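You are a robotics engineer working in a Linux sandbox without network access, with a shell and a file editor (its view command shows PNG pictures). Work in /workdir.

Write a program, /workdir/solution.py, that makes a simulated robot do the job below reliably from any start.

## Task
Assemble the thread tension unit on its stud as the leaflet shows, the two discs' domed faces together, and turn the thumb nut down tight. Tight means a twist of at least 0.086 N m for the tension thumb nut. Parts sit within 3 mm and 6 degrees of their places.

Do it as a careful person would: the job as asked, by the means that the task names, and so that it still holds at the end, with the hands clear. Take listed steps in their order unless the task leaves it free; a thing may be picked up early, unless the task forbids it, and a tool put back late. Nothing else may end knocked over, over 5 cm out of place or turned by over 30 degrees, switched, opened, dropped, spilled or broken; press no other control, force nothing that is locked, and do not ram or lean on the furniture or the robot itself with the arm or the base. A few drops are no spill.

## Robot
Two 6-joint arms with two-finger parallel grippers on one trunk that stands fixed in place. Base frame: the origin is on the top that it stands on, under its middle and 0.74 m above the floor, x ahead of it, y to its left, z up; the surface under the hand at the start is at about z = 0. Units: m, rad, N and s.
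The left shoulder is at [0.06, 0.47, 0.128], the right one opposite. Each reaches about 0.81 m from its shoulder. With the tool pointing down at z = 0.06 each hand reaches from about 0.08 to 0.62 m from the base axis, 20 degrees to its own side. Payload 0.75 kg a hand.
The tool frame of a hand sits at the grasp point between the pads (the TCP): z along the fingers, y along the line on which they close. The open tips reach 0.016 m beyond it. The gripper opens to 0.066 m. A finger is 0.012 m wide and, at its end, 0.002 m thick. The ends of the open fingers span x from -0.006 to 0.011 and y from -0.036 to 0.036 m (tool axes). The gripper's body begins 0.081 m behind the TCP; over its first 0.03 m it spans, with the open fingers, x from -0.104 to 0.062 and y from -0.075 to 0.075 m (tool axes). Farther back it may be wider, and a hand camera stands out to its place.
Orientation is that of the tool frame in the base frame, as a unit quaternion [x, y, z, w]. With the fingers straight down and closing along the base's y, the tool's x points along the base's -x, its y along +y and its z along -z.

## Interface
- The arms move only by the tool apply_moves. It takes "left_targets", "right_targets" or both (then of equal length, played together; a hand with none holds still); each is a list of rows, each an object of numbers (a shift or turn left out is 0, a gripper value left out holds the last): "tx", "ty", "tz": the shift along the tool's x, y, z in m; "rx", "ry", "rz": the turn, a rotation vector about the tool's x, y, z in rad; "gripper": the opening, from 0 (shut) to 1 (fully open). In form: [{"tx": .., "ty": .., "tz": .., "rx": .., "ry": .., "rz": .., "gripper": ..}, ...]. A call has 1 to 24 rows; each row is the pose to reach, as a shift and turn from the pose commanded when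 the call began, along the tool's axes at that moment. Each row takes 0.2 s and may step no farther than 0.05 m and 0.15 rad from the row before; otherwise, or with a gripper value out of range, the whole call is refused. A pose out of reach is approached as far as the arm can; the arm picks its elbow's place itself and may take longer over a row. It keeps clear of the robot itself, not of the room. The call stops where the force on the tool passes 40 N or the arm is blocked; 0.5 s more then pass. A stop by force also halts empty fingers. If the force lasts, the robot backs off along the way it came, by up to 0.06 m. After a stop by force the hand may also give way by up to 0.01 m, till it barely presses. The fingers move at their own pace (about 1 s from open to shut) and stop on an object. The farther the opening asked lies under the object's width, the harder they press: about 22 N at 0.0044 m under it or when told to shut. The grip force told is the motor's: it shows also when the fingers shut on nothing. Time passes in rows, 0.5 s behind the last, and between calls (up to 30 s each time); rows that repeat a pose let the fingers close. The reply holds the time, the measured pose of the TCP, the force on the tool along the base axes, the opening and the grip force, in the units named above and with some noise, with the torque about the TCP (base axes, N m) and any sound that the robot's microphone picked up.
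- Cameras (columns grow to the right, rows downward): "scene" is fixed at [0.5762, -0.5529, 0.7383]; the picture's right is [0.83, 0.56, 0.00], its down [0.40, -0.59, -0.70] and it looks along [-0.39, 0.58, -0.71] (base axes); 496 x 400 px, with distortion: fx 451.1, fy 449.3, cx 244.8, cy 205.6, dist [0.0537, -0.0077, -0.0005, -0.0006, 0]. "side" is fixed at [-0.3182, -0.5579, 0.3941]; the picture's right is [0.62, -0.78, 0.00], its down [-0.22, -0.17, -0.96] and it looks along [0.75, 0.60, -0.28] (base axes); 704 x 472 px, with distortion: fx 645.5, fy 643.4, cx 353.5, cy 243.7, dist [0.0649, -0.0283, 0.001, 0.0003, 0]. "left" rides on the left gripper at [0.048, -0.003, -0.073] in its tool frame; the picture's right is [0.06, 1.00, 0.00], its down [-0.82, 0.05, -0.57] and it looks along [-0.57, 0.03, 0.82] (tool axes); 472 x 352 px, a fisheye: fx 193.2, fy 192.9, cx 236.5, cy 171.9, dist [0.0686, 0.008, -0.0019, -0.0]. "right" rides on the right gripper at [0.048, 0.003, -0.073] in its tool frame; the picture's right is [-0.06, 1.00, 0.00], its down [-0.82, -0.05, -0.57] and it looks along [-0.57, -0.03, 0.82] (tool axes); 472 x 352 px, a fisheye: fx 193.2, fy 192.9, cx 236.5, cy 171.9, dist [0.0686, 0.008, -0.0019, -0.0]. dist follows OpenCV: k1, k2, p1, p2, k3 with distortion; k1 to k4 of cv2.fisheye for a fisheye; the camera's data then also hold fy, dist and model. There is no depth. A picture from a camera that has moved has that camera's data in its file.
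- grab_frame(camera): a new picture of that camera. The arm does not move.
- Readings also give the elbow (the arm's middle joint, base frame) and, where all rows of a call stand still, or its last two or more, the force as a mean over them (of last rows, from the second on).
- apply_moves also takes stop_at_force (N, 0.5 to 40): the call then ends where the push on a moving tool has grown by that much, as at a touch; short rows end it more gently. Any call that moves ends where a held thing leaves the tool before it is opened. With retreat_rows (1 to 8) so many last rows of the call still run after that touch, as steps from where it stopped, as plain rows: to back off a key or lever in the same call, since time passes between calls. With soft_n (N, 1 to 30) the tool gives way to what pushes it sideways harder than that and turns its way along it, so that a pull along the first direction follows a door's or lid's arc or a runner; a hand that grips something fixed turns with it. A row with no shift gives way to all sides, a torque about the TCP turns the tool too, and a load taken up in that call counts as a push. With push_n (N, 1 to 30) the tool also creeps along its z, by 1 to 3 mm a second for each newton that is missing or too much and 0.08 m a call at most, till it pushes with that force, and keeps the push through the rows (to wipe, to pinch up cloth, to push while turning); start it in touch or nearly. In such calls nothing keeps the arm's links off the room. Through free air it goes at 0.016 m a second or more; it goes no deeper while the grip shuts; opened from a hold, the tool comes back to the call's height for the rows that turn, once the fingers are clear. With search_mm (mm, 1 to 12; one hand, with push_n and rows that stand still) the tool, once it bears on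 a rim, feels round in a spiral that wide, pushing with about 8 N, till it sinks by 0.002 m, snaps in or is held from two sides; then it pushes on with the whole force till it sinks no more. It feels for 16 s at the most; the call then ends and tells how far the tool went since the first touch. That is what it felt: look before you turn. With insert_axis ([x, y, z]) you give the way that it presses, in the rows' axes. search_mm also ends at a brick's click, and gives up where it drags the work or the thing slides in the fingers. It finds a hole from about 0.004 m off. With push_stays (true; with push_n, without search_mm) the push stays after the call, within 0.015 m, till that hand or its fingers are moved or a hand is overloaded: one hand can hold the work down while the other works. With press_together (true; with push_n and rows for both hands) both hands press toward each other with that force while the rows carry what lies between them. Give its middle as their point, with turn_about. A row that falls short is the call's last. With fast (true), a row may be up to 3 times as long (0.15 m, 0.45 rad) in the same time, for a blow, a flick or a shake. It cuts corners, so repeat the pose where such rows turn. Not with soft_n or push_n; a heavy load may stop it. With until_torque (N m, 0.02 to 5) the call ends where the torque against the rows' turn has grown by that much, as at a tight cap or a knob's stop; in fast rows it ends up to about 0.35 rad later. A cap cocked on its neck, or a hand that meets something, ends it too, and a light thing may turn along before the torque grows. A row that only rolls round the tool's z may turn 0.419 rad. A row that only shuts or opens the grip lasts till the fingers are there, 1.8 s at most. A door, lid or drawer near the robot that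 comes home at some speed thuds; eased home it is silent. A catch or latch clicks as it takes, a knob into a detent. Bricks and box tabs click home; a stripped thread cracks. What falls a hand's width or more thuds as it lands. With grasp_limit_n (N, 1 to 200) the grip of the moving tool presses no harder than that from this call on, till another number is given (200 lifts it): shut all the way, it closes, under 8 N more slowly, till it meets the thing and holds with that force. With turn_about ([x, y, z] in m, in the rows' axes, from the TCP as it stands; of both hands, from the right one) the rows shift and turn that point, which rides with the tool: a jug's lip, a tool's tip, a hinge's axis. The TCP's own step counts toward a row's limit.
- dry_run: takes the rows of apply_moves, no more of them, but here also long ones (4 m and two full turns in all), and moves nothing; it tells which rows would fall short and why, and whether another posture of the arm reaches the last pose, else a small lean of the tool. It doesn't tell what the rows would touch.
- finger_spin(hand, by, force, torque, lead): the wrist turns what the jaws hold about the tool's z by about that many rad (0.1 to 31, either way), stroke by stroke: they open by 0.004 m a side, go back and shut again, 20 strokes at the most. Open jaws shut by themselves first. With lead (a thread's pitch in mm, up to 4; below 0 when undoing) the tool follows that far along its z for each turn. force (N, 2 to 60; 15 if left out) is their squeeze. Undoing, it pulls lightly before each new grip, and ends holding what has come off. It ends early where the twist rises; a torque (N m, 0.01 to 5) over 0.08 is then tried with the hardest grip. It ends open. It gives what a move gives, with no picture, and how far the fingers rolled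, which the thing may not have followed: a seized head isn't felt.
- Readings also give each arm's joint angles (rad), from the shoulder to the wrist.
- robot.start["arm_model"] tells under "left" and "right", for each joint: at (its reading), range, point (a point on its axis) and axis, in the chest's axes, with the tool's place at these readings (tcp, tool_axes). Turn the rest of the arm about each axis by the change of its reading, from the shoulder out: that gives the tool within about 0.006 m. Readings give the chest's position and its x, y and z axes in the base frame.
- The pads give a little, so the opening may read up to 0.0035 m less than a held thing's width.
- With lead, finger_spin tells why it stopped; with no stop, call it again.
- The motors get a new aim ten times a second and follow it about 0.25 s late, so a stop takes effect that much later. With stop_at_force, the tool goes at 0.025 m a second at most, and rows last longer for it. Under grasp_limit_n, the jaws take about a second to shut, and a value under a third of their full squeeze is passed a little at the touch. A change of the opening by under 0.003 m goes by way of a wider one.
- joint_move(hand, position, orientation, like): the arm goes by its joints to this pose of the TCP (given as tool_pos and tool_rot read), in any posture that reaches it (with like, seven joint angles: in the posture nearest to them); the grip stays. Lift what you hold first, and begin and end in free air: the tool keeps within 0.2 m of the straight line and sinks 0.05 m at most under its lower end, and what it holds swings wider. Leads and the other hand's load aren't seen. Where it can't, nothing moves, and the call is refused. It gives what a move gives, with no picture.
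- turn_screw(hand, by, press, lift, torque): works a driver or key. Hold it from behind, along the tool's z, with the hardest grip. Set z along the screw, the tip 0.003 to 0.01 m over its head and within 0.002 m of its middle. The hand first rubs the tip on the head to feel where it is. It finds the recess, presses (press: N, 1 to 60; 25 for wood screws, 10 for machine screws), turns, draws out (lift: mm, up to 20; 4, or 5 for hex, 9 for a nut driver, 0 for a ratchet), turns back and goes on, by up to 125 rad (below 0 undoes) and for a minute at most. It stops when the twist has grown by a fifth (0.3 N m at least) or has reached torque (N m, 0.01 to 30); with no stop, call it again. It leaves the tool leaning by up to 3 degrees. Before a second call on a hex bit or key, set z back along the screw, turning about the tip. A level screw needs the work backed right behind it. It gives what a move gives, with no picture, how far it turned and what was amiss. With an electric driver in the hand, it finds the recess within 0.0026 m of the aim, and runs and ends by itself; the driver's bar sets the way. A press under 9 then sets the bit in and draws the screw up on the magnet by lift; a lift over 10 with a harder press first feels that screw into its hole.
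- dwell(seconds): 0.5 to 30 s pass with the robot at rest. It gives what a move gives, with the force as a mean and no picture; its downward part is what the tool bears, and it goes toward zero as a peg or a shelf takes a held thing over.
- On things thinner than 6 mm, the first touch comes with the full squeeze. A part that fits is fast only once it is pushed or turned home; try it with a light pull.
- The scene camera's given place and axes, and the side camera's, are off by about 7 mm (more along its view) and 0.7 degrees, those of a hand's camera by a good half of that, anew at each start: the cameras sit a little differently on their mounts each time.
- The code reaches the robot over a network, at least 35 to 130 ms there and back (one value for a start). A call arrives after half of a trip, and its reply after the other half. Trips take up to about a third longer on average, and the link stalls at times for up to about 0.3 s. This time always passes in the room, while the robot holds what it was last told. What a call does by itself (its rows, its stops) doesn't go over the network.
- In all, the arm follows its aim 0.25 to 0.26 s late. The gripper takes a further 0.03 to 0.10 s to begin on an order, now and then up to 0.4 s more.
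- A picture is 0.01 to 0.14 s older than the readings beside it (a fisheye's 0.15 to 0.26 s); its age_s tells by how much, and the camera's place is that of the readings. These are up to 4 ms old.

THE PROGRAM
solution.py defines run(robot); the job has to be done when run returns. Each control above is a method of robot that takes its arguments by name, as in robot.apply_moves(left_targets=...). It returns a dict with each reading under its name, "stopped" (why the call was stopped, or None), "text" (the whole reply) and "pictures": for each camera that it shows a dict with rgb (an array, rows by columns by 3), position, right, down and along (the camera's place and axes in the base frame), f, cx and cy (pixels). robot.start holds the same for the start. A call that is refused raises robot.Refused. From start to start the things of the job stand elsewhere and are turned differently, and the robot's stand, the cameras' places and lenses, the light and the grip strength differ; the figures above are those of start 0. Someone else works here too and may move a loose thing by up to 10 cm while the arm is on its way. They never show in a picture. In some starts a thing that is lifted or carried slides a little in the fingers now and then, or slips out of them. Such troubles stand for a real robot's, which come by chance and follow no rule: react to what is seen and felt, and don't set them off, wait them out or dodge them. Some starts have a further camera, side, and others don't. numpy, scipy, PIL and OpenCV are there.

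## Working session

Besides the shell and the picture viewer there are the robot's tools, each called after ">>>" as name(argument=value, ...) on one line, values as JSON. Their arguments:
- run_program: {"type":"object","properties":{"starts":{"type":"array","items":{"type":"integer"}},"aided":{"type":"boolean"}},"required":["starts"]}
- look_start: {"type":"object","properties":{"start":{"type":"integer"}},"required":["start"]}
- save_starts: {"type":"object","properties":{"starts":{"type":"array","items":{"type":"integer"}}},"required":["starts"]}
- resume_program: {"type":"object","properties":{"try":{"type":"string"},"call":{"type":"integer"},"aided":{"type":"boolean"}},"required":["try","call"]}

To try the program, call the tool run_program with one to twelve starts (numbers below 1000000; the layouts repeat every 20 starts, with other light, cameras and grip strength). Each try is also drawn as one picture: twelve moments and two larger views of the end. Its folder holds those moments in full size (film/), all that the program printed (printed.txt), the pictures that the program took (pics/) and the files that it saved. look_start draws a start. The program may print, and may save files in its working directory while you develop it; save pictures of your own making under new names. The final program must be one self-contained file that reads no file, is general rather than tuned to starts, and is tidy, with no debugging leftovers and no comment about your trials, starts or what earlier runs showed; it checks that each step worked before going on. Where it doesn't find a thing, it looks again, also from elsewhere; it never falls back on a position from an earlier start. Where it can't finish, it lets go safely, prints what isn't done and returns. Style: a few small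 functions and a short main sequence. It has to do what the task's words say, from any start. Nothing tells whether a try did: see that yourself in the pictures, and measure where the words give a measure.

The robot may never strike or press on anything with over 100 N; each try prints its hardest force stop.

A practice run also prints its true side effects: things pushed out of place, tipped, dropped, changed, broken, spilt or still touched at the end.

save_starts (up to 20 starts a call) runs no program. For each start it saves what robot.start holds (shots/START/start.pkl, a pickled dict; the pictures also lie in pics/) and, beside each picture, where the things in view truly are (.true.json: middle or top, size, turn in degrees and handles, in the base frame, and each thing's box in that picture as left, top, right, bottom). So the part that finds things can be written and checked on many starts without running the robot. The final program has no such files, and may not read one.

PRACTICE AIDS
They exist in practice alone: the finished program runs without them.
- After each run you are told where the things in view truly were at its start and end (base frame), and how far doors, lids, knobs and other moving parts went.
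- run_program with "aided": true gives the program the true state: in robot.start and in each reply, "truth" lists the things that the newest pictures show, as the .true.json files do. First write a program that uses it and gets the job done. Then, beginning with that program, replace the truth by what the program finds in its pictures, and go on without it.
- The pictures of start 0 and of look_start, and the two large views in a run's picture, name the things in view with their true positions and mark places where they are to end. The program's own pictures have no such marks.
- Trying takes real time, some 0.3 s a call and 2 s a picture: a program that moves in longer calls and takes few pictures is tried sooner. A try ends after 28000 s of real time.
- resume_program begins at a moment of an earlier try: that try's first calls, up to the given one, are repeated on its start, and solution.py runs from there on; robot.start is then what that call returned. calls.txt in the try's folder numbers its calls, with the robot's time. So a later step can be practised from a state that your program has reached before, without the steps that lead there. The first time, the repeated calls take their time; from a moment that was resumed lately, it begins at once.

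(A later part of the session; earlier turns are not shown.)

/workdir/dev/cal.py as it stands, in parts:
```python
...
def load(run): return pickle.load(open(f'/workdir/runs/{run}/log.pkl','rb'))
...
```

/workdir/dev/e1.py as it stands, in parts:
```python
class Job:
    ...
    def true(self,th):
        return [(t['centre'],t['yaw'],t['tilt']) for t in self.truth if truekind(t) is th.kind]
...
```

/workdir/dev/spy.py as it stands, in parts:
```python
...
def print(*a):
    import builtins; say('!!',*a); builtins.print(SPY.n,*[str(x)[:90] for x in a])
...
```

```bash
cd /workdir; cat dev/spy.py; cat dev/exp_head.py; cat dev/ed.py; cat dev/pl.py; ls dev runs
```

```text
# instrumentation
TRUTH={}; T0=time.time()
def wrap(cls,name,after=None,before=None):
    f=getattr(cls,name)
    def g(self,*a,**k):
        if before: before(self,*a)
        r=f(self,*a,**k)
        if after: after(self,r,*a)
        return r
    setattr(cls,name,g)
class Spy:
    def __init__(s,robot): s.r=robot; s.start=robot.start; s.Refused=robot.Refused; s.n=0
    def __getattr__(s,n):
        f=getattr(s.r,n)
        def g(**k):
            s.n+=1; r=f(**k)
            if n=='grab_frame':
                s.last=r; discs=[]
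                for t in r.get('truth') or []:
                    if t['name']=='tension disc': discs.append(t)
                    elif truekind(t): TRUTH[truekind(t)]=t
                for t in discs: TRUTH[truekind(t)]=t
            elif r.get('stopped'):
                if 'until_torque' not in k: say('   STOP',r['stopped'][:110])
            else:
                x=[l for l in r['text'].split('\n') if l.strip() and 'joints allow' not in l and not l.startswith(('time:','left_','right_','chest ','Picture','picture'))]
                if x and n!='joint_move': say('   TEXT',' | '.join(x)[:200])
            return r
        return g
SPY=None
LINES=[]
def say(*a): LINES.append(f'{SPY.n:4d} '+' '.join(map(str,a)))
def print(*a):
    import builtins; say('!!',*a); builtins.print(SPY.n,*[str(x)[:90] for x in a])
def L(v,n=0): return str((np.round(v,n) if n else np.round(v).astype(int)).tolist()).replace(' ','')
def tr(k):
    t=TRUTH.get(k); return '' if not t else f"T{L(np.array(t['centre'])*1000)} y{t['yaw']:.0f} t{t['tilt']}"
def trel(k):
    t,b=TRUTH.get(k),TRUTH.get(BLOCK)
    if not t or not b: return ''
    B=pose(np.array(b['centre'])*1000)@spin(Z,b['yaw'])@pose((0,0,-52))
    return f"Trel{L(apply(inv(B),truepose(t)[:3,3]))} t{t['tilt']}"+(f" y{(t['yaw']-b['yaw']+180)%360-180:.0f}" if k.keyed else '')
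def caller(n=3):
    import sys; f=sys._getframe(3); o=[]
    while f and len(o)<n:
        if f.f_code.co_name not in('g','<listcomp>','look_at','find_again'): o.append(f.f_code.co_name)
        f=f.f_back
    return '<'.join(o)
def yaw(T): return np.degrees(np.arctan2(T[1,0],T[0,0]))
def pz(T): return f'{L(T[:3,3])} y{yaw(T):.0f} t{tilt(T):.0f}'
def relog(J,A,tag):
    LOG[-1].update(tag=tag,cam=A.camera,tool=A.pose,things={t.kind.name:(t.pose,getattr(t.holder,'name',None) or (t.holder and 'block')) for t in J.map.things if t.known})
wrap(Job,'look',lambda J,p,A:(record(J,A,J.robot.last,caller(),{t.kind.name:f and round(float(f.share),2) for t,f in p.seen.items()}),LOG[-1].update(n=SPY.n)))
SEEN=[None]
wrap(Map,'see',lambda M,f,p,t:SEEN.__setitem__(0,f))
def after_check(J,p,A,part,*a):
    relog(J,A,part.kind.name[:8]+' '+caller()); h=inv(A.pose)@part.pose; f=SEEN[0]
    o=f'   #{len(LOG)-1} {caller().split("<")[0]:6s} {L(h[:3,3],1)} sw{np.degrees(np.arctan2(h[0,2],-h[2,2])):.0f} s{f.share*100 if f else 0:.0f}'
    if J.block.known and norm(offset(J.block.pose,part.pose)[:2])<30:
        R=inv(J.block.pose)@part.pose; o+=f' rel{L(R[:3,3],1)} t{tilt(R):.0f}'+(f' y{yaw(R):.0f} ' if part.kind.keyed else ' ')+trel(part.kind)
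    else: o+=f' w{A.width:.1f} at t{tilt(part.pose):.0f} '+tr(part.kind)
    say(o)
wrap(Job,'check_grip',after_check)
def after_go(A,r,*goals):
    m=A.pose[:3,3]-goals[-1][:3,3]
    if norm(m)>7.5: say('      miss',A.name,L(m),caller(2),'q',L(A.reading,1))
wrap(Arm,'go',after_go)
wrap(Arm,'wiggle',lambda A,r,*a:LINES.__setitem__(-1,LINES[-1]+f' ~{A.force[2]:.0f}'))
wrap(Job,'survey',lambda J,r:say('survey:',len(J.spots),'spots; block',pz(J.block.pose),tr(BLOCK),'cpu',round(time.process_time())))
wrap(Job,'draw_near',lambda J,r:say('drawn',J.block.known and pz(J.block.pose),tr(BLOCK)))
EX=[]
explain0=explain
def explain(ps,kind,place,levels,flat):
    f=explain0(ps,kind,place,levels,flat); EX.append((f.score,f'{kind.name[:5]}{"" if flat else "/"} {f.score:.0f} {f.share:.2f}')); return f
def after_ex(J,r,spot):
    P=[p for p in J.parts if p.known and not p.holder and norm((p.middle-spot.place)[:2])<25]; relog(J,J.nearest(spot.place),'examine')
    say(f'  #{len(LOG)-1} exam',L(spot.place[:2]),*[f'{p.kind.name} {L(p.middle)} t{tilt(p.pose):.0f} {tr(p.kind)}' for p in P],'|',*[e[1]+';' for e in sorted(EX)[::-1][:2]]); EX.clear()
wrap(Job,'examine',after_ex)
wrap(Job,'persist',None,lambda J,s,*p:say('==',p[0].kind.name if p else '','cpu',round(time.process_time()),'real',round(time.time()-T0)))
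wrap(Job,'close_on',lambda J,r,A,p,rel,g:LINES.__setitem__(-1,LINES[-1]+f' > #{len(LOG)-1} w{A.width:.1f}'),lambda J,A,p,rel,g:say(f'  pick {A.name} x{g[0]} lean {180-tilt(rel):.0f} turn {yaw(rel@spin(Y,180)):.0f} tool t{180-tilt(A.pose):.0f}'))
wrap(Job,'hand_over',None,lambda J,A,p,*a:say('  handover',A.name))
wrap(Job,'put_down',lambda J,r,A,p,*a:say('  put down',pz(p.pose)))
FA=[]
fit_all0=fit_all
def fit_all(*a):
    f=fit_all0(*a); FA.append(f); del FA[:-5]; return f
seated0=Job.seated
def seated(J,A,p):
    try: return seated0(J,A,p)
    finally:
        relog(J,A,'seat '+p.kind.name); s,b=FA[0],ranked(FA[1:])[-1]
        if J.block.known: say(f'  #{len(LOG)-1} SEAT {s.score:.0f} {s.share:.2f} best {b.score:.0f} {b.share:.2f}',pz(inv(J.block.pose)@b.pose),trel(p.kind),'want',p.kind.seat,tr(BLOCK))
Job.seated=seated
wrap(Job,'nut_height',lambda J,r,A,p:(relog(J,A,'nut'),say(f'  #{len(LOG)-1} nut z {r:.1f} s{SEEN[0].share*100 if SEEN[0] else 0:.0f}',trel(NUT),tr(BLOCK))))
wrap(Job,'stroke',lambda J,r,A,h:r and say('  stop'))
wrap(Job,'wrench',lambda J,r,A:say('  twist',round(r,3)))
run0=run
def run(robot):
    global SPY
    SPY=Spy(robot); pickle.dump(robot.start,open('start.pkl','wb'))
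    try: run0(SPY)
    finally: say('end cpu',round(time.process_time()),'real',round(time.time()-T0)); open('trace.txt','w').write('\n'.join(LINES)+'\n'); dump()

import pickle,time
np.set_printoptions(precision=2, suppress=True, linewidth=170)
NAMES={'tension stud block':BLOCK,'spring barrel':BARREL,'check spring':CHECK_SPRING,'thread guard':GUARD,'release washer':RELEASE_WASHER,'stop washer':STOP_WASHER,'beehive spring':BEEHIVE,'numbered dial':DIAL,'tension thumb nut':NUT}
def truekind(t):
    if t['name']=='tension disc': return UPPER_DISC if t['tilt']>90 else LOWER_DISC
    return NAMES.get(t['name'])
def truepose(t):
    n=t['name']; T=pose(np.array(t['centre'])*1000)@spin(Z,t['yaw'])
    if t['tilt']>170 and n!='tension disc': T=T@spin(X,180)
    off={'check spring':-9.5,'thread guard':-7.5}.get(n,0)
    return T@pose((off,0,-t['size'][2]*500))
def errs(A): return np.r_[np.degrees(A.error[:6]),A.error[6:9],np.degrees(A.error[9:12])]
LOG=[]
def dump():
    pickle.dump(LOG,open('log.pkl','wb'))
def record(job,arm,reply,tag,shares=None):
    LOG.append(dict(tag=tag,arm=arm.name,pic=reply['pictures'][arm.name],reading=arm.reading.copy(),w=arm.width,truth=reply.get('truth'),error=arm.error.copy(),cam=arm.camera,tool=arm.pose,shares=shares,
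      things={t.kind.name:(t.pose,getattr(t.holder,'name',None) or (t.holder and 'block')) for t in job.map.things if t.known}))
def d6(d): return np.r_[d[:3],np.degrees(d[3:])]
def sub(fn,a,b):
    fn='/workdir/src/'+fn; s=open(fn).read(); assert s.count(a)==1,(fn,s.count(a),a); open(fn,'w').write(s.replace(a,b))
def between(fn,a,b,new):
    fn='/workdir/src/'+fn; s=open(fn).read(); i=s.index(a); j=s.index(b,i) if b else len(s); open(fn,'w').write(s[:i]+new+s[j:])
exec(open('/workdir/dev/lib.py').read())
def world(n):
    J=Job(FakeRobot(shot(n))); d={}
    for f in glob.glob(f'/workdir/shots/{n}/pics/*.true.json'):
        for t in json.load(open(f))['things']:
            if truekind(t): d[truekind(t)]=t
    base={CHECK_SPRING:(274,205,25,0,0,8),LOWER_DISC:(355,140,23,0,0,4),UPPER_DISC:(355,220,23,0,0,4),RELEASE_WASHER:(265,-145,23,0,0,4),STOP_WASHER:(265,-300,23,0,0,4)}
    for k,v in base.items(): d.setdefault(k,dict(name=k.name,centre=np.array(v[:3])/1000,yaw=0,tilt=0,size=[0,0,v[5]/1000]))
    J.board=Solid([(x,y,z) for x in (190,510) for y in (-415,395) for z in (-99,99)],500)
    for th in J.map.things:
        t=d[th.kind]; T=truepose(t)
        if 0<t['tilt']<170:
            c=np.array(t['centre'])*1000; T=pose(c)@spin(Y,-t['tilt'])@pose(-c)@T
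        J.map.put(th,T,sigmas(1,1,1,1))
    return J
if __name__=='__main__':
  for n in map(int,sys.argv[1:]):
    J=world(n); o=f'{n}: '; t0=time.time()
    e=[A.ease(J.at_stud(A,STUD_TOP,0)) for A in J.arms]
    if max(e)<=0:
        A=J.arms[0]; J.map.put(J.block,pose(unit((A.shoulder-J.block.middle)*[1,1,0])*43)@J.block.pose,sigmas(1,1,1,1)); o+='DRAG '
    for part in J.parts:
        lying=settled(part.kind.shape,part.pose,J.levels(part.middle)); t1=time.time()
        for i,test in enumerate((J.can_fit,J.can_hand_over,lambda arm, part, held, grip: upright(held))):
            plan=J.plan_pick(part,lying,test)
            if plan: break
        if plan:
            A,g,rel=plan; o+=f"{part.kind.name[:3]}:{A.name[0]}{180-tilt(rel):.0f}"+(f"y{np.degrees(np.arctan2(-rel[0,1],rel[1,1])):.0f}" if part.kind.keyed else '')+('g' if g is not part.kind.grips[0] else '')+['','HAND','PUT'][i]
            if i==0:
                turn,h=J.plan_fit(A,part,inv(rel)); tl=tilt(inv(J.block.pose)@J.holding(A,inv(rel),STUD_TOP+8,turn)@inv(rel)); o+=f'/t{tl:.0f}'*int(tl>1)+f'+{h-part.kind.seat:.0f}'
        else: o+=part.kind.name[:3]+':NONE'
        o+=f'({time.time()-t1:.0f}s) ' if time.time()-t1>3 else ' '
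        J.map.put(part,J.on_stud(part.kind.seat),sigmas(1,1,1,1),J.block)
    print(o,flush=True)
dev:
ba.py
ba0.pkl
ba2.py
ba3.py
base.py
c1.py
c2.py
c3.py
c4.py
c5.py
cal.py
cam.py
dims.json
dims.pkl
e1.py
e2.py
e3.py
e4.py
e5.py
ed.py
exp_head.py
finger.py
fit0.py
idt.py
init.pkl
kin0.py
kinds.tpl
last.sh
lib.py
mk.sh
pl.py
r0.py
r1.py
r2.py
r3.py
resume.py
spy.py
sv.py
t1.py
t2.py
t3.py
t4.py
t5.py
t6.py
t7.py
t8.py
v1.py
v2.py
v3.py
v4.py
v5.py

runs:
002_start6
003_start0
004_start5
005_start0
006_start0
007_start0
008_start0
008_start9
009_start0
010_start2
011_start2
012_start2
013_start2
014_start2
015_start2
016_start2
017_start2
018_start2
019_start101
019_start103
019_start105
019_start106
019_start110
019_start115
019_start117
019_start118
021_start11
021_start12
021_start5
021_start6
022_start11
022_start12
022_start2
022_start5
```

View /workdir/start0/pics/000_scene.png

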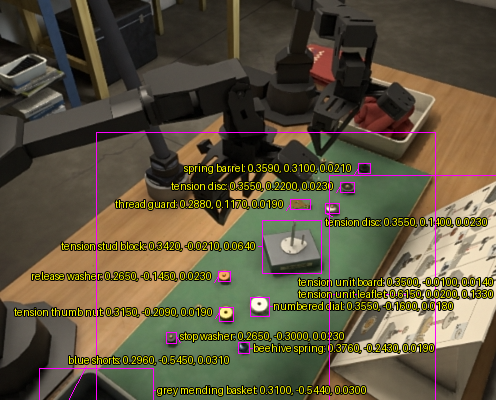

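```bash
cd /workdir; grep -v "sink   \[.*s[6-9]. \| fit    \|advance \[" runs/022_start2/trace.txt | cut -c1-160 | head -90
```

```text
   0 ==  cpu 2 real 2
  58 survey: 15 spots; block [257,15,12] y-79 t0 T[268,15,64] y-79 t0 cpu 20
  58 == spring barrel cpu 20 real 99
  68   #27 exam [412,146] spring barrel [411,145,20] t0 T[420,147,21] y-115 t0 | sprin 70 0.82; upper 7 0.48;
  70   pick left x0 lean 0 turn -45 tool t0 > #30 w24.6
  85    #33 thread [3.3,0.1,16.9] sw-0 s81 rel[0.6,-0.2,110.4] t0 Trel[0,0,109] t0
  98   #36 SEAT 31 0.73 best 42 0.72 [0,0,32] y-0 t2 Trel[0,0,31] t0 want 31 T[268,15,64] y-79 t0
  98 == check spring cpu 28 real 160
 108   #39 exam [256,204] check spring [266,205,25] t0 T[274,205,25] y0 t0 | check 35 0.67; lower -13 0.29;
 111   pick left x0 lean 0 turn -150 tool t0 > #42 w15.9
 132    #45 thread [3.5,-0.1,15.9] sw1 s77 rel[0.3,-0.1,107.6] t6 y0 Trel[0,0,108] t7 y1
 167 !! Trying again: the check spring has swung too far in the fingers.
 175   put down [352,46,12] y60 t0
 176   pick left x0 lean 0 turn -150 tool t0 > #54 w14.6
 192    #57 thread [3.5,0.0,16.8] sw0 s72 rel[-0.1,-0.3,108.7] t0 y-0 Trel[0,-1,108] t0 y0
 227    #63 thread [3.9,-0.0,16.6] sw-4 s75 rel[0.0,1.5,57.3] t5 y-0 Trel[-1,1,57] t5 y0 ~0
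 242   #66 SEAT 31 0.77 best 32 0.77 [0,1,42] y-0 t0 Trel[0,0,41] t0 y0 want 41 T[268,15,64] y-79 t0
 242 == thread guard cpu 75 real 378
 252   #69 exam [234,356] thread guard [230,355,18] t0 T[237,355,19] y-163 t0 | threa 85 0.83; lower 39 0.71;
 253   pick left x0 lean 20 turn -150 tool t20
 265 !! Trying again: the fingers did not get hold of the thread guard.
 266   pick left x0 lean 20 turn -150 tool t20
 274 !! Trying again: the fingers did not get hold of the thread guard.
 275   pick left x0 lean 20 turn -150 tool t20
 276 !! Trying again: the thread guard is not where it was.
 306 survey: 13 spots; block [257,15,12] y-79 t0 T[268,15,64] y-79 t0 cpu 91
 318   #93 exam [238,372] thread guard [232,369,18] t0 T[240,369,19] y-156 t0 | threa 73 0.76; lower 21 0.57;
 319   pick left x0 lean 30 turn -150 tool t30
 331 !! Trying again: the fingers did not get hold of the thread guard.
 332   pick left x0 lean 30 turn -150 tool t30
 344 !! Trying again: the fingers did not get hold of the thread guard.
 345   pick left x0 lean 30 turn -150 tool t30
 357 !! Trying again: the fingers did not get hold of the thread guard.
 358   pick left x0 lean 30 turn -150 tool t30
 370 !! Trying again: the fingers did not get hold of the thread guard.
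 371   pick left x0 lean 30 turn -150 tool t30
 383 !! Giving up, as the fingers did not get hold of the thread guard. Not done: thread guard, lower disc, upper disc, release washer, beehive spring, stop was
 385 end cpu 105 real 612
```

```bash
cd /workdir; grep "!!\|SEAT\|twist\|exam\|==\|survey\|pick\|put down\|hand\|end" runs/022_start5/trace.txt | cut -c1-170; echo; grep "!!\|exam\|==\|survey\|end" runs/022_start11/trace.txt | cut -c1-170
```

```text
   0 ==  cpu 2 real 1
  58 survey: 12 spots; block [446,13,12] y-94 t0 T[449,12,64] y-94 t0 cpu 19
  82 == spring barrel cpu 20 real 129
  91   #29 exam [212,188] spring barrel [212,188,22] t0 T[213,188,21] y-152 t0 | sprin 50 0.71; lower 0 0.40;
  93   pick left x0 lean 0 turn -60 tool t0 > #32 w24.7
 121   #38 SEAT 22 0.63 best 26 0.64 [0,0,31] y-0 t3 Trel[0,0,31] t0 want 31 T[428,48,64] y-96 t0
 121 == check spring cpu 32 real 197
 131   #41 exam [264,206] check spring [274,203,26] t0 T[274,205,25] y0 t0 | check 25 0.60; check/ 9 0.49;
 134   pick left x0 lean 0 turn 180 tool t0 > #44 w14.6
 206   #57 SEAT 11 0.57 best 14 0.59 [1,0,40] y-4 t4 Trel[1,0,41] t0 y0 want 41 T[428,48,64] y-96 t0
 206 == thread guard cpu 89 real 368
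 216   #60 exam [196,328] thread guard [200,322,20] t0 T[200,323,19] y-61 t0 | threa 58 0.70; lower 31 0.66;
 218   pick left x28.7 lean 0 turn 0 tool t0 > #63 w11.2
 294   #75 SEAT 34 0.69 best 37 0.71 [0,0,49] y-1 t3 Trel[1,0,50] t0 y-1 want 49.5 T[428,49,64] y-96 t0
 294 == lower disc cpu 118 real 524
 304   #78 exam [356,220] upper disc [355,219,23] t0 T[355,220,23] y-90 t180 | upper 75 0.84; lower 68 0.84;
 314   #81 exam [354,140] lower disc [355,140,23] t0 T[355,140,23] y-90 t0 | lower 43 0.76; upper 39 0.76;
 316   pick left x0 lean 0 turn -45 tool t0 > #84 w28.7
 353   #90 SEAT 0 0.00 best 7 0.50 [-1,0,51] y-0 t5 Trel[0,0,51] t0 want 51 T[428,49,64] y-96 t0
 353 == upper disc cpu 135 real 625
 355   pick left x0 lean 0 turn -45 tool t1 > #93 w28.5
 383   #99 SEAT 45 0.76 best 46 0.77 [0,0,55] y-0 t1 Trel[0,0,55] t180 want 55 T[428,49,64] y-96 t0
 383 == release washer cpu 142 real 674
 395   #102 exam [266,-144] release washer [264,-144,23] t0 T[265,-145,23] y-90 t0 | relea 44 0.80; thumb 27 0.59;
 397   pick right x0 lean 20 turn 60 tool t20 > #105 w20.7
 429   #111 SEAT 21 0.79 best 26 0.84 [0,0,59] y-0 t1 Trel[0,0,59] t0 want 59 T[428,49,64] y-96 t0
 429 == beehive spring cpu 155 real 758
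 441   #114 exam [164,66] beehive spring [164,63,7] t180 T[165,63,7] y130 t180 | beehi 23 0.71; stop  5 0.54;
 443   pick left x0 lean 180 turn 75 tool t0 > #117 w19.5
 451   handover left
 455    #119 hand_over [3.8,0.1,9.3] sw-179 s64 w19.5 at t87 T[285,-16,223] y165 t89
 457   pick right x0 lean 30 turn -15 tool t93 > #122 w19.3
 505   #128 SEAT 19 0.68 best 19 0.69 [1,0,63] y-0 t1 Trel[1,0,63] t0 want 63 T[428,49,64] y-96 t0
 505 == stop washer cpu 168 real 891
 516   #131 exam [264,-298] stop washer [264,-299,22] t0 T[265,-300,23] y-90 t0 | stop  31 0.74; thumb -14 0.30;
 518   pick right x0 lean 20 turn 45 tool t20 > #134 w16.8
 557   #140 SEAT 24 0.82 best 23 0.80 [0,0,77] y1 t1 Trel[0,-1,77] t0 want 77 T[428,49,64] y-96 t0
 557 == numbered dial cpu 177 real 972
 568   #143 exam [352,-158] numbered dial [353,-158,18] t0 T[355,-160,18] y-90 t0 | numbe 60 0.73; thumb -13 0.29;
 570   pick right x0 lean 20 turn 45 tool t20 > #146 w32.7
 610   #152 SEAT 50 0.81 best 50 0.81 [0,0,81] y0 t0 Trel[0,0,81] t0 want 81 T[428,49,64] y-96 t0
 610 == thumb nut cpu 187 real 1049
 621   #155 exam [436,-140] thumb nut [434,-141,18] t0 T[436,-142,19] y-86 t0 | thumb 52 0.77;
 623   pick right x0 lean 20 turn 105 tool t20 > #158 w23.5
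 814   twist 0.133
 821   twist 0.114
 831   twist 0.163
 831 !! The tension unit is assembled and the thumb nut is tight.
 834 end cpu 197 real 1566

   0 ==  cpu 2 real 2
  59 survey: 20 spots; block [208,-221,12] y7 t0 T[208,-216,64] y8 t0 cpu 19
  59 == spring barrel cpu 19 real 97
  68   #27 exam [392,298] spring barrel [394,297,22] t0 T[381,307,21] y-112 t0 | sprin 62 0.78; beehi 4 0.44;
  88 !! Trying again: the left arm was stopped: stopped in row 7 (left hand): the held thing left the tool; the commanded pose is now the measured one.
  89 !! Trying again: the spring barrel has slipped out of the fingers.
 120 survey: 19 spots; block [208,-221,12] y8 t0 T[208,-216,64] y8 t0 cpu 29
 130   #49 exam [412,296] spring barrel [411,294,22] t0 T[399,305,21] y-114 t0 | sprin 60 0.76; beehi 6 0.48;
 171 == check spring cpu 39 real 267
 183   #61 exam [276,198] check spring [284,196,27] t0 T[274,205,25] y0 t0 | check 34 0.67; upper -11 0.31;
 248 == thread guard cpu 79 real 412
 267   #83 exam [116,54] thread guard [118,47,7] t0 T[112,52,7] y-34 t0 | threa 83 0.86; upper 14 0.54;
 324 == lower disc cpu 100 real 540
 336   #101 exam [364,130] lower disc [363,131,23] t0 T[355,140,23] y-90 t0 | lower 45 0.77; upper 40 0.77;
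 378 == upper disc cpu 111 real 616
 388   #113 exam [368,210] upper disc [365,211,24] t0 T[355,220,23] y-90 t180 | upper 96 0.94; numbe 21 0.52;
 430 == release washer cpu 124 real 701
 444   #125 exam [268,-150] release washer [267,-151,23] t0 T[265,-145,23] y-90 t0 | relea 40 0.77; thumb 30 0.61;
 473 == beehive spring cpu 138 real 776
 484   #137 exam [414,-244] | beehi/ -10 0.26; beehi -12 0.26;
 497   #140 exam [346,390] | stop / -4 0.35; numbe/ -7 0.39;
 506   #143 exam [266,-306] stop washer [265,-306,23] t0 T[265,-300,23] y-90 t0 | stop  31 0.74; beehi 22 0.69;
 516   #146 exam [356,-166] numbered dial [357,-166,18] t0 T[355,-160,18] y-90 t0 | numbe 71 0.80; thumb -5 0.36;
 527   #149 exam [294,274] | stop / -7 0.32; stop  -8 0.30;
 537   #152 exam [276,274] | stop  -4 0.36; stop / -5 0.37;
 549   #155 exam [56,18] | stop / 0 0.46; stop  -7 0.29;
 563   #158 exam [192,-170] stop washer [199,-168,13] t95 T[265,-300,23] y-90 t0 | stop / 6 0.64; beehi 0 0.14;
 575   #161 exam [58,-12] | stop / -3 0.39; stop  -5 0.33;
 589   #164 exam [292,386] | stop / -4 0.36; beehi -11 0.26;
 598   #167 exam [190,-282] | stop / 3 0.53; stop  1 0.42;
 611   #170 exam [434,388] | stop / -0 0.40; thumb/ -7 0.33;
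 621   #173 exam [334,62] thumb nut [333,64,20] t0 T[327,72,19] y163 t0 | thumb 46 0.72; beehi -5 0.34;
 621 !! Trying again: the beehive spring is not in sight.
 651 survey: 16 spots; block [208,-221,12] y7 t0 T[208,-216,64] y8 t0 cpu 267
 658   #190 exam [266,-306] stop washer [265,-306,23] t0 T[265,-300,23] y-90 t0 | stop  29 0.71; beehi 23 0.71;
 671   #193 exam [346,390] | numbe/ -2 0.44; stop / -8 0.30;
 681   #196 exam [294,274] | stop / -4 0.37; stop  -6 0.33;
 691   #199 exam [364,212] | stop / -5 0.34; beehi -8 0.29;
 701   #202 exam [276,274] | stop / -2 0.37; stop  -5 0.34;
 711   #205 exam [364,132] | stop / -5 0.33; stop  -6 0.33;
 721   #208 exam [254,390] | stop / -8 0.41; stop  -10 0.28;
 731   #211 exam [282,390] | stop / -6 0.38; beehi -13 0.22;
 743   #214 exam [268,-150] | stop / -0 0.40; stop  -5 0.35;
 755   #217 exam [58,-6] | stop  -3 0.36; stop / -3 0.42;
 767   #220 exam [276,198] beehive spring [275,197,21] t0 T[414,-170,19] y-65 t0 | beehi 10 0.51; stop  -3 0.38;
 776 !! Trying again: the left arm was stopped: stopped in row 6 (left hand): the held thing left the tool; the commanded pose is now the measured one.
 777 !! Trying again: the beehive spring has slipped out of the fingers.
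 807 survey: 17 spots; block [208,-221,12] y7 t0 T[207,-216,64] y8 t0 cpu 358
 816   #241 exam [412,-176] beehive spring [415,-176,19] t0 T[413,-169,19] y-65 t0 | beehi 25 0.68; stop  19 0.61;
 850 == stop washer cpu 365 real 1656
 882 == numbered dial cpu 368 real 1701
 919 == thumb nut cpu 371 real 1748
1015 !! The tension unit is assembled and the thumb nut is tight.
1018 end cpu 375 real 2057
```

```bash
cd /workdir; cat dev/lib.py; python3 - <<'E'
import json,glob,numpy as np
for n in range(20):
    d={}
    for f in glob.glob(f'/workdir/shots/{n}/pics/*.true.json'):
        for t in json.load(open(f))['things']:
            d[t['name']]=t
    o=f'{n:2d} '
    for k in ('tension stud block','spring barrel','thread guard','beehive spring','tension thumb nut'):
        t=d.get(k)
        o+= f"{k.split()[-1][:5]} "+(f"{np.round(np.array(t['centre'])*1000).astype(int).tolist()} y{t['yaw']:.0f}"+(f" T{t['tilt']}" if t['tilt'] else '') if t else '?')+' | '
    print(o.replace(', ',','))
E
```

```text
import glob,pickle,time,json,sys
for f in sorted(glob.glob('/workdir/src/[a-y]*.py')): exec(compile(open(f).read(),f,'exec'))
np.set_printoptions(precision=2, suppress=True, linewidth=170)
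def draw(pic,items,c=None,h=44,z=4,gam=.7,txt='',r=14):
    "items: (shape,T,screens)"
    tr=[]
    for it in items:
        P,Tn=pic.edges(*it)
        if len(P): uv,n=pic.trace(it[1],P,Tn); tr.append((uv,*pic.seek(uv,n,1.5)))
    if c is None: c=pic.project(items[0][1][:3,3]+items[0][1][:3,:3]@items[0][0].corners.mean(0))
    M=np.array([[1/z,0,c[0]-h],[0,1/z,c[1]-h]])
    im=cv2.warpAffine(((pic.rgb[...,::-1]/255)**gam*255).astype(np.uint8),M,(int(2*h*z),int(2*h*z)),flags=cv2.INTER_CUBIC|cv2.WARP_INVERSE_MAP)
    for uv,d,w in tr:
        for u,dd,ww in zip(uv,d,w):
            cv2.circle(im,tuple(int(round(a*16)) for a in (u-c+h)*z),r,(0,255,255) if abs(dd)<.6 and ww>.3 else (0,0,255),-1,cv2.LINE_AA,4)
    if txt: cv2.putText(im,txt,(3,13),0,.45,(0,0,0),3); cv2.putText(im,txt,(3,13),0,.45,(255,255,255),1)
    return im
def sheet(ims,n,fn='/workdir/v/a.png'):
    ims=list(ims)
    while len(ims)%n: ims.append(np.zeros_like(ims[0]))
    cv2.imwrite(fn,np.vstack([np.hstack(ims[i:i+n]) for i in range(0,len(ims),n)]))
class FakeRobot:
    def __init__(s,start): s.start=start
def shot(n): return pickle.load(open(f'/workdir/shots/{n}/start.pkl','rb'))
NAMES={'tension stud block':BLOCK,'spring barrel':BARREL,'check spring':CHECK_SPRING,'thread guard':GUARD,'release washer':RELEASE_WASHER,'stop washer':STOP_WASHER,'beehive spring':BEEHIVE,'numbered dial':DIAL,'tension thumb nut':NUT}
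def truekind(t):
    if t['name']=='tension disc': return UPPER_DISC if t['tilt']>90 else LOWER_DISC
    return NAMES.get(t['name'])
def truepose(t):
    n=t['name']; T=pose(np.array(t['centre'])*1000)@spin(Z,t['yaw'])
    if t['tilt']>170 and n!='tension disc': T=T@spin(X,180)
    off={'check spring':-9.5,'thread guard':-7.5}.get(n,0)
    return T@pose((off,0,-t['size'][2]*500))
def errs(A): return np.r_[np.degrees(A.error[:6]),A.error[6:9],np.degrees(A.error[9:12])]
 0 block [342,-21,64] y45 | barre [359,310,21] y-114 | guard [288,117,19] y15 | sprin [376,-243,19] y-127 | nut [315,-209,19] y16 | 
 1 block [317,28,64] y122 | barre [306,267,21] y131 | guard [180,18,14] y6 T19 | sprin [441,-148,19] y45 | nut [204,-146,19] y28 | 
 2 block [268,15,64] y-79 | barre [420,147,21] y-115 | guard [237,355,19] y-163 | sprin [356,-118,19] y-92 | nut [396,-8,19] y76 | 
 3 block [403,53,64] y178 | barre [211,31,21] y-117 | guard [184,213,13] y-115 T28 | sprin [205,-65,19] y-75 | nut [300,-92,19] y6 | 
 4 block [379,22,64] y-80 | barre [298,78,21] y125 | guard [96,237,7] y-143 | sprin [420,-297,19] y102 | nut [225,-160,19] y-110 | 
 5 block [449,12,64] y-94 | barre [213,188,21] y-152 | guard [200,322,19] y-61 | sprin [165,63,7] y130 T180 | nut [436,-142,19] y-86 | 
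 6 block [424,-5,64] y-92 | barre [169,-157,10] y-160 T134 | guard [154,86,7] y32 | sprin [266,72,19] y-137 | nut [248,-58,19] y-171 | 
 7 block [213,-67,64] y-165 | barre [366,94,21] y-43 | guard [371,42,19] y-4 | sprin [287,-358,19] y-21 | nut [389,-262,19] y-152 | 
 8 block [231,36,64] y38 | barre [364,91,21] y-168 | guard [268,314,19] y-15 | sprin [335,-41,19] y123 | nut [452,-30,19] y-99 | 
 9 block [355,20,64] y-136 | barre [230,72,21] y-4 | guard [210,195,19] y93 | sprin [393,-85,19] y-118 | nut [438,-177,19] y-141 | 
10 block [240,44,64] y-131 | barre [368,-66,21] y-89 | guard [339,285,19] y-140 | sprin [197,-231,19] y-134 | nut [184,-166,9] y81 T32 | 
11 block [208,-216,64] y8 | barre [381,307,21] y-112 | guard [112,52,7] y-34 | sprin [416,-237,19] y-60 | nut [327,72,19] y163 | 
12 block [256,31,64] y88 | barre [383,14,21] y122 | guard [410,288,19] y-124 | sprin [353,-240,19] y136 | nut [371,-40,19] y105 | 
13 block [341,-48,64] y100 | barre [196,-106,21] y30 | guard [130,166,7] y-36 | sprin [222,-212,19] y111 | nut [256,-4,19] y50 | 
14 block [397,45,64] y-61 | barre [380,312,21] y176 | guard [240,263,19] y-22 | sprin [414,-100,19] y-49 | nut [335,-267,19] y-38 | 
15 block [408,-10,64] y-109 | barre [283,162,21] y-151 | guard [115,12,7] y178 | sprin [172,-267,7] y-175 | nut [147,-212,7] y112 | 
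16 block [199,-23,64] y175 | barre [363,28,21] y-52 | guard [223,258,19] y111 | sprin [206,78,19] y-113 | nut [454,80,19] y39 | 
17 block [345,-33,64] y-12 | barre [453,235,21] y-86 | guard [188,271,14] y-103 T46 | sprin [222,-294,19] y57 | nut [199,-96,19] y-145 | 
18 block [175,-200,61] y-102 T12 | barre [383,80,21] y-138 | guard [108,178,7] y117 | sprin [179,60,7] y66 | nut [221,-43,19] y42 | 
19 block [246,59,64] y130 | barre [449,-81,21] y16 | guard [255,160,19] y-162 | sprin [348,-108,19] y156 | nut [306,-324,19] y-177 | 
```

```bash
cd /workdir; cat dev/v4.py; ls shots | tr '\n' ' '; cat dev/c2.py | head -50
```

```text
exec(open('/workdir/dev/lib.py').read())
KN={k.name:k for k in [BLOCK]+PARTS}
class FakeArm:
    def __init__(s,l): s.reading=l['reading']; s.cam=l['cam']
    def camera_at(s,r): return s.cam
def pic_of(l):
    pic=Picture(l['pic'],FakeArm(l)); V=inv(l['cam']); w=round(l['w'])
    pic.screens=[(fingers(w),V@l['tool']),(palm(w),V@l['tool'])]+[(KN[m].shape,V@U) for m,(U,hh) in l['things'].items() if hh or m=='block']
    return pic
def shot_of(i,l,h=70,z=2.5,c=None,only=None,over=True):
    pic=pic_of(l); V=inv(l['cam'])
    items=[(KN[n].shape,V@T) for n,(T,hd) in l['things'].items() if (only is None or n in only) and norm((V@T)[:3,3])<400]
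    if c is None: c=pic.project(apply(V@l['tool'],[8,0,18]))
    elif c=='stud': c=pic.project(apply(V@l['things']['block'][0],[5,0,60]))
    elif isinstance(c,str): c=pic.project(apply(V@l['things'][c][0],KN[c].middle))
    return draw(pic,items if over else [],c=np.array(c,float),h=h,z=z,txt=f"{i} {l['tag']}",r=11)
if __name__=='__main__':
    # run, indices, halfsize, [x], [centre kind], out
    log=pickle.load(open(f'/workdir/runs/{sys.argv[1]}/log.pkl','rb')); sel=[]
    for a in sys.argv[2].split(','):
        b=list(map(int,a.split('-'))); sel+=range(b[0],b[-1]+1)
    h=float(sys.argv[3]); mode=sys.argv[4] if len(sys.argv)>4 else 'o'; c=sys.argv[5] if len(sys.argv)>5 and sys.argv[5]!='-' else None
    ims=[shot_of(i,log[i],h,160/h,over=m=='o',c=c) for m in mode for i in sel]
    sheet(ims,min(5,len(sel)),'/workdir/v/'+(sys.argv[6] if len(sys.argv)>6 else 'a')+'.png')
0 1 10 101 103 105 106 11 110 115 117 118 12 13 14 15 16 17 18 19 2 3 4 5 6 7 8 9 exec(open('/workdir/dev/cal.py').read())
import os
def learn(J,p):
    J.map.follow(p)
    f=J.map.see(p,J.block) if norm(J.block.middle-p.camera[:3,3])<400 else None
    return f.share if f else 0
def calibrated(run):
    fn=f'/tmp/cal{run}.pkl'; J=newjob(run); log=load(run); k=max(i for i,l in enumerate(log[:30]) if 'calibrate' in l['tag'])
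    cal=[l for l in log if 'calibrate' in l['tag']]; sv=[l for l in log[:k+9] if l['tag'].startswith('survey')]; t=truths(cal[0])[BLOCK]
    if not os.path.exists(fn):
        B=cal[0]['things']['block'][0] if 'things' in cal[0] else truepose(t)
        J.map.put(J.block,B,sigmas(15,15,5,5)); P=[pic(J,l) for l in cal+sv]
        for J.map.slack in (3,1,0):
            for p in (P if J.map.slack<3 else P[:len(cal)]): learn(J,p)
            if J.map.slack==1:
                if tilt(J.block.pose)<5.5: J.map.impose(J.block,settled(BLOCK.shape,J.block.pose,[truepose(t)[2,3]]),sigmas(999,.1,.1,999))
                else: J.map.impose(J.block,resting(BLOCK.shape,J.block.pose,[0]),sigmas(999,1,99,999))
        pickle.dump(([a.error for a in J.arms],J.block.pose,J.map.cov),open(fn,'wb'))
    e,B,cov=pickle.load(open(fn,'rb')); J.map.put(J.block,B,sigmas(1,1,1,1)); J.map.cov=cov
    for a,x in zip(J.arms,e): a.error=x; a.error[12:]=0
    return J,log,sv
if __name__=='__main__':
  ims=[]
  for run in RUNS[int(sys.argv[1])::2]:
    J,log,sv=calibrated(run); V=TopView([pic(J,l) for l in sv],15); S=V.spots(); TR={}
    for l in sv: TR.update(truths(l))
    odd=cv2.GaussianBlur(opened(V.odd,5),(0,0),3); o=[]
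    for s in S:
        k,d=min(((k,norm(np.array(t['centre'][:2])*1000-s.place[:2])) for k,t in TR.items()),key=lambda a:a[1]); i,j=((s.place[:2]-GRID[0,0,:2])/2).astype(int)
        o.append(f"{odd[i,j]:.2f}:"+(f"{k.name[:2]}{k.name[-2:]}({strangeness(k,s):.1f})" if d<24 else f"{s.place[:2].astype(int).tolist()}"))
    miss=[k.name for k,t in TR.items() if k is not BLOCK and min(norm(np.array(t['centre'][:2])*1000-s.place[:2]) for s in S)>24]
    print(run,' '.join(sorted(o)),'MISS',miss,flush=True)
    pickle.dump((V.tints,V.odd,V.seen),open(f'/tmp/top{run}.pkl','wb'))
```

```bash
cd /workdir; python3 - <<'E'
import pickle,numpy as np,json,glob
for r in ('022_start2','022_start11','022_start5','022_start12'):
    log=pickle.load(open(f'runs/{r}/log.pkl','rb')); last={}
    for i,l in enumerate(log):
        for t in l['truth'] or []:
            if 'basket' in t['name'] or 'leaflet' in t['name'] or 'board' in t['name']:
                c=np.array(t['centre'])*1000
                if t['name'] not in last: print(r,i,t['name'],c.round(),np.round(np.array(t['size'])*1000),t['yaw'])
                elif np.abs(c-last[t['name']][0]).max()>1.2: print('   moved',r,last[t['name']][1],'->',i,l['tag'][:30],l['arm'],t['name'],c.round(),l['tool'][:3,3].round())
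                last[t['name']]=(c,i)
E
grep -h "exam" runs/019*/printed.txt | head -5; ls runs/019_start101
```

```text
022_start2 0 grey mending basket [ 310. -544.   30.] [250. 210.  60.] -90.0
022_start2 0 tension unit board [350. -10.  14.] [800. 310.  27.] -90.0
022_start2 0 tension unit leaflet [616.   1. 133.] [420. 193. 265.] -90.0
022_start2 1 cream mending basket [310. 524.  30.] [250. 210.  60.] -90.0
   moved 022_start2 105 -> 106 close_on<pick<advance left cream mending basket [309. 527.  30.] [241. 361.  56.]
022_start11 0 grey mending basket [ 310. -544.   30.] [250. 210.  60.] -90.0
022_start11 0 tension unit board [350. -10.  14.] [800. 310.  27.] -90.0
022_start11 0 tension unit leaflet [611.  13. 133.] [420. 193. 265.] -89.0
022_start11 1 cream mending basket [310. 524.  30.] [250. 210.  60.] -90.0
   moved 022_start11 140 -> 141 examine<find<advance right cream mending basket [311. 526.  30.] [ 270. -301.   71.]
   moved 022_start11 170 -> 175 survey<find<advance left cream mending basket [312. 529.  30.] [271. 200. 191.]
   moved 022_start11 208 -> 209 examine<find<advance left cream mending basket [314. 532.  30.] [282. 387.  99.]
022_start5 0 grey mending basket [ 310. -544.   30.] [250. 210.  60.] -90.0
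022_start5 0 tension unit leaflet [609.  77. 133.] [420. 193. 265.] -90.0
022_start5 0 tension unit board [350. -10.  14.] [800. 310.  27.] -90.0
022_start5 4 cream mending basket [310. 524.  30.] [250. 210.  60.] -90.0
022_start12 0 grey mending basket [ 310. -544.   30.] [250. 210.  60.] -90.0
022_start12 0 tension unit board [350. -10.  14.] [800. 310.  27.] -90.0
022_start12 0 tension unit leaflet [614. -10. 133.] [420. 193. 265.] -90.0
022_start12 1 cream mending basket [310. 524.  30.] [250. 210.  60.] -90.0
022_start12 25 hand crank board [ 200.  -10. -239.] [800. 310.  31.] -90.0
calls.txt
film
film.png
log.pkl
pics
printed.txt
solution.py
```

```bash
cd /workdir; cat dev/cal.py | head -30; (timeout 500 python3 dev/c2.py 0 & timeout 500 python3 dev/c2.py 1; wait) 2>&1 | cut -c1-420
```

```text
exec(open('/workdir/dev/lib.py').read())
RUNS=['019_start%d'%n for n in (101,103,105,106,110,115,117,118)]+['021_start%d'%n for n in (5,6,11,12)]
def load(run): return pickle.load(open(f'/workdir/runs/{run}/log.pkl','rb'))
def arm_at(J,l):
    for a in J.arms: a.reading=a.inverse(a.facing((250,430*a.side,230)))
    A=[a for a in J.arms if a.name==l['arm']][0]; A.reading=l['reading']; A.width=l['w']; return A
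def pic(J,l):
    A=arm_at(J,l); p=Picture(l['pic'],A); p.screens=J.map.screens(A); return p
def truths(l): return {truekind(t):t for t in l['truth'] if truekind(t)}
def newjob(run):
    import os; n=int(run.split('start')[1]); fn=f'/workdir/runs/{run}/start.pkl'
    return Job(FakeRobot(pickle.load(open(fn,'rb')) if os.path.exists(fn) else shot(n)))
def judge(J,log):
    E={'left':[],'right':[]}
    for l in log:
        if not l['tag'].startswith(('id','exam')): continue
        p=pic(J,l); A=p.arm; A.error[12:]=0
        for k,t in truths(l).items():
            T=truepose(t)
            if norm(T[:3,3]-A.camera[:3,3])<150 and t['tilt'] in (0,180) and k in(BARREL,NUT,DIAL,RELEASE_WASHER,GUARD,UPPER_DISC):
                f=p.fit(k.shape,inv(A.camera)@T,np.diag(sigmas(7,5,2,2)**2))
                if f.share>.65: U=A.camera@f.pose; E[A.name].append(np.r_[U[:3,3]-T[:3,3],angle(U[:3,2],T[:3,2])])
    return {k:np.median(v,0).round(1) for k,v in E.items() if v}
019_start103 0.44:[278, 280] 0.47:ster(0.4) 0.48:[262, -226] 0.54:[260, 278] 0.57:[274, 392] 0.66:beng(1.1) 0.72:chng(0.1) 0.89:spel(0.4) 0.90:reer(0.1) 0.93:thut(1.7) 0.94:thrd(2.6) 0.96:losc(0.6) 0.96:upsc(0.4) 0.99:nual(0.3) MISS []
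019_start101 0.35:[106, 370] 0.36:[104, -372] 0.39:[364, 392] 0.42:ster(0.9) 0.46:[264, -226] 0.48:[302, 392] 0.50:beng(1.9) 0.54:[266, 278] 0.72:chng(0.4) 0.89:spel(0.9) 0.89:thrd(1.6) 0.90:reer(0.3) 0.92:thut(0.6) 0.96:losc(0.6) 0.96:upsc(0.3) 0.99:nual(1.0) MISS []
019_start106 0.41:[356, 392] 0.50:[262, -228] 0.50:ster(0.2) 0.51:[278, 280] 0.52:[274, 392] 0.58:[260, 278] 0.64:beng(1.7) 0.72:chng(0.3) 0.76:thrd(2.4) 0.90:reer(0.2) 0.91:spel(1.3) 0.92:thut(0.4) 0.96:losc(0.6) 0.96:upsc(0.4) 0.99:nual(0.3) MISS []
019_start105 0.50:ster(0.3) 0.52:[264, -226] 0.53:[266, 280] 0.71:chng(0.2) 0.81:beng(2.2) 0.90:spel(0.4) 0.91:reer(0.3) 0.92:thut(1.8) 0.94:thrd(1.2) 0.96:losc(0.5) 0.96:upsc(0.3) 0.99:nual(0.5) MISS []
019_start115 0.33:[92, 366] 0.35:[186, 102] 0.44:ster(0.6) 0.46:[280, 280] 0.48:[258, -226] 0.51:[262, 280] 0.63:beng(2.5) 0.64:thrd(1.9) 0.71:chng(0.5) 0.88:spel(0.7) 0.89:reer(0.2) 0.89:thut(0.7) 0.94:upsc(0.8) 0.96:losc(0.5) 0.99:nual(0.3) MISS []
019_start110 0.36:[106, 338] 0.37:[182, 242] 0.39:[184, 276] 0.40:[182, 68] 0.41:ster(0.8) 0.44:[138, 116] 0.45:[280, 280] 0.49:[76, 362] 0.51:[260, -224] 0.55:[262, 280] 0.59:beng(0.8) 0.71:chng(0.9) 0.89:thut(1.1) 0.90:reer(0.2) 0.90:spel(0.5) 0.96:losc(0.8) 0.96:upsc(0.5) 0.97:thrd(2.2) 0.99:nual(0.1) MISS []
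019_start118 0.35:[100, -370] 0.43:[188, -270] 0.48:[288, 278] 0.49:[262, -226] 0.54:ster(0.5) 0.56:[270, 278] 0.64:[188, -136] 0.71:chng(0.3) 0.75:beng(2.0) 0.89:thrd(2.3) 0.89:thut(0.7) 0.90:reer(0.1) 0.90:spel(1.0) 0.96:losc(0.6) 0.96:upsc(0.5) 0.99:nual(0.2) MISS []
019_start117 0.35:[102, -370] 0.49:[264, -224] 0.51:[264, 280] 0.54:ster(0.3) 0.58:beng(1.1) 0.72:chng(0.1) 0.84:thrd(4.0) 0.89:spel(1.4) 0.90:thut(0.9) 0.91:reer(0.2) 0.95:upsc(0.5) 0.96:losc(0.5) 0.99:nual(0.3) MISS []
021_start5 0.41:ster(0.9) 0.47:[262, -222] 0.59:[264, 282] 0.71:chng(0.2) 0.83:beng(2.2) 0.90:reer(0.2) 0.90:spel(1.2) 0.92:thut(2.1) 0.93:thrd(0.7) 0.96:losc(0.7) 0.96:upsc(0.5) 0.99:nual(0.3) MISS []
021_start6 0.34:[100, 370] 0.42:[278, 278] 0.50:[262, -228] 0.52:[278, 392] 0.53:[260, 278] 0.53:ster(0.4) 0.61:beng(1.9) 0.72:chng(0.3) 0.72:thrd(2.1) 0.90:reer(0.1) 0.91:spel(1.1) 0.91:thut(0.7) 0.95:upsc(0.4) 0.96:losc(0.6) 0.99:nual(0.3) MISS []
021_start11 0.37:[104, -376] 0.43:[348, 386] 0.43:[384, 384] 0.45:[192, -170] 0.47:ster(0.5) 0.50:beng(1.8) 0.52:[234, 388] 0.53:[190, -282] 0.53:[276, 272] 0.55:[298, 384] 0.60:[56, -14] 0.73:chng(0.3) 0.80:thrd(1.8) 0.84:[430, 386] 0.89:reer(0.5) 0.89:spel(0.3) 0.89:thut(0.9) 0.96:losc(0.4) 0.96:upsc(0.6) 0.99:nual(0.7) MISS []
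021_start12 0.34:[106, -372] 0.44:[282, 280] 0.44:beng(2.5) 0.46:[266, -224] 0.50:ster(0.2) 0.52:[264, 280] 0.71:chng(0.3) 0.83:spel(0.7) 0.87:thut(1.1) 0.89:reer(0.6) 0.94:thrd(1.4) 0.95:upsc(0.6) 0.96:losc(0.5) 0.99:nual(0.8) MISS []
```

```bash
cd /workdir; ls runs/022_start5; tail -32 runs/022_start5/trace.txt | cut -c1-150; tail -22 runs/022_start12/trace.txt | cut -c1-150; tail -8 runs/022_start11/trace.txt | cut -c1-150; tail -25 runs/022_start5/calls.txt | cut -c1-200
```

```text
calls.txt
film
film.png
log.pkl
pics
printed.txt
solution.py
start.pkl
trace.txt
 652   #163 nut z 100.4 s59 Trel[0,0,100] t0 T[428,49,64] y-96 t0
 659   #164 nut z 99.1 s56 Trel[0,0,98] t0 T[428,49,64] y-96 t0
 670   #165 nut z 98.2 s51 Trel[0,0,98] t0 T[428,49,64] y-96 t0
 682   stop
 683   #166 nut z 98.2 s53 Trel[0,0,98] t0 T[428,49,64] y-96 t0
 689   #167 nut z 97.0 s55 Trel[0,0,96] t0 T[427,49,64] y-96 t0
 700   #168 nut z 97.0 s52 Trel[0,0,96] t0 T[427,49,64] y-96 t0
 710   #169 nut z 96.5 s49 Trel[0,0,94] t0 T[427,49,64] y-96 t0
 721   stop
 722   #170 nut z 97.2 s49 Trel[0,0,94] t0 T[427,49,64] y-96 t0
 728   #171 nut z 95.1 s58 Trel[0,0,93] t0 T[424,49,64] y-99 t0
 740   stop
 741   #172 nut z 95.3 s60 Trel[0,0,93] t0 T[424,49,64] y-99 t0
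 748   stop
 749   #173 nut z 95.9 s55 Trel[0,0,93] t0 T[424,49,64] y-99 t0
 755   stop
 756   #174 nut z 95.9 s55 Trel[0,0,93] t0 T[424,49,64] y-99 t0
 762   stop
 763   #175 nut z 96.2 s50 Trel[0,0,93] t0 T[424,49,64] y-99 t0
 773   stop
 774   #176 nut z 95.8 s56 Trel[0,0,93] t0 T[424,49,64] y-99 t0
 781   stop
 782   #177 nut z 96.0 s52 Trel[0,0,93] t0 T[424,49,64] y-99 t0
 793   stop
 794   #178 nut z 95.7 s46 Trel[0,0,93] t0 T[424,49,64] y-99 t0
 804   stop
 805   #179 nut z 95.0 s55 Trel[0,0,93] t0 T[424,49,64] y-99 t0
 814   twist 0.133
 821   twist 0.114
 831   twist 0.163
 831 !! The tension unit is assembled and the thumb nut is tight.
 834 end cpu 197 real 1566
 539 == thumb nut cpu 150 real 885
 550   #148 exam [370,-36] thumb nut [369,-38,19] t0 T[371,-40,19] y105 t0 | thumb 50 0.76;
 552   pick right x0 lean 0 turn 60 tool t0 > #151 w23.6
 564    #152 advance [2.7,0.1,17.8] sw0 s74 w23.6 at t1 T[370,-40,39] y104 t0
 566    #153 fit    [2.7,0.1,17.7] sw0 s79 rel[-0.7,-0.5,141.5] t1 Trel[-1,-1,142] t1
 570    #154 thread [2.7,0.1,17.6] sw0 s77 rel[0.5,0.5,110.9] t0 Trel[1,0,110] t0 ~5
 579    #155 sink   [2.6,0.1,17.5] sw2 s77 rel[-0.2,0.3,99.4] t0 Trel[0,0,100] t0
 585   #156 nut z 100.4 s75 Trel[0,0,100] t0 T[256,31,64] y88 t0
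 591   #157 nut z 99.6 s73 Trel[0,0,98] t0 T[256,31,64] y88 t0
 598   #158 nut z 99.2 s76 Trel[0,0,98] t0 T[256,31,64] y88 t0
 604   #159 nut z 97.9 s72 Trel[0,0,96] t0 T[256,31,64] y88 t0
 612   #160 nut z 97.4 s77 Trel[0,0,96] t0 T[256,32,64] y88 t0
 620   stop
 621   #161 nut z 96.8 s74 Trel[0,0,96] t0 T[255,32,64] y88 t0
 627   #162 nut z 96.3 s74 Trel[0,0,94] t0 T[255,32,64] y87 t0
 633   #163 nut z 95.0 s74 Trel[0,0,94] t0 T[255,32,64] y87 t0
 639   stop
 640   #164 nut z 94.4 s73 Trel[0,0,94] t0 T[255,32,64] y87 t0
 650   twist 0.137
 660   twist 0.203
 660 !! The tension unit is assembled and the thumb nut is tight.
 663 end cpu 157 real 1216
 985   #281 nut z 96.2 s68 Trel[0,0,94] t0 T[206,-216,64] y8 t0
 991   #282 nut z 94.8 s72 Trel[0,0,94] t0 T[206,-216,64] y8 t0
 997   stop
 998   #283 nut z 94.2 s76 Trel[0,0,94] t0 T[207,-217,64] y6 t0
1008   twist 0.143
1015   twist 0.164
1015 !! The tension unit is assembled and the thumb nut is tight.
1018 end cpu 375 real 2057
810 1651.0 s apply_moves
811 1652.6 s apply_moves
812 1654.2 s apply_moves
813 1655.9 s apply_moves
814 1657.2 s apply_moves
815 1658.5 s apply_moves
816 1659.6 s apply_moves
817 1660.8 s apply_moves
818 1662.4 s apply_moves
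819 1664.0 s apply_moves
820 1665.6 s apply_moves
821 1666.8 s apply_moves
822 1668.3 s apply_moves
823 1669.3 s apply_moves
824 1670.3 s apply_moves
825 1671.3 s apply_moves
826 1672.3 s apply_moves
827 1673.5 s apply_moves
828 1675.1 s apply_moves
829 1676.7 s apply_moves
830 1678.3 s apply_moves
831 1679.5 s apply_moves
832 1680.9 s apply_moves
833 1686.4 s apply_moves
834 1687.6 s apply_moves
```

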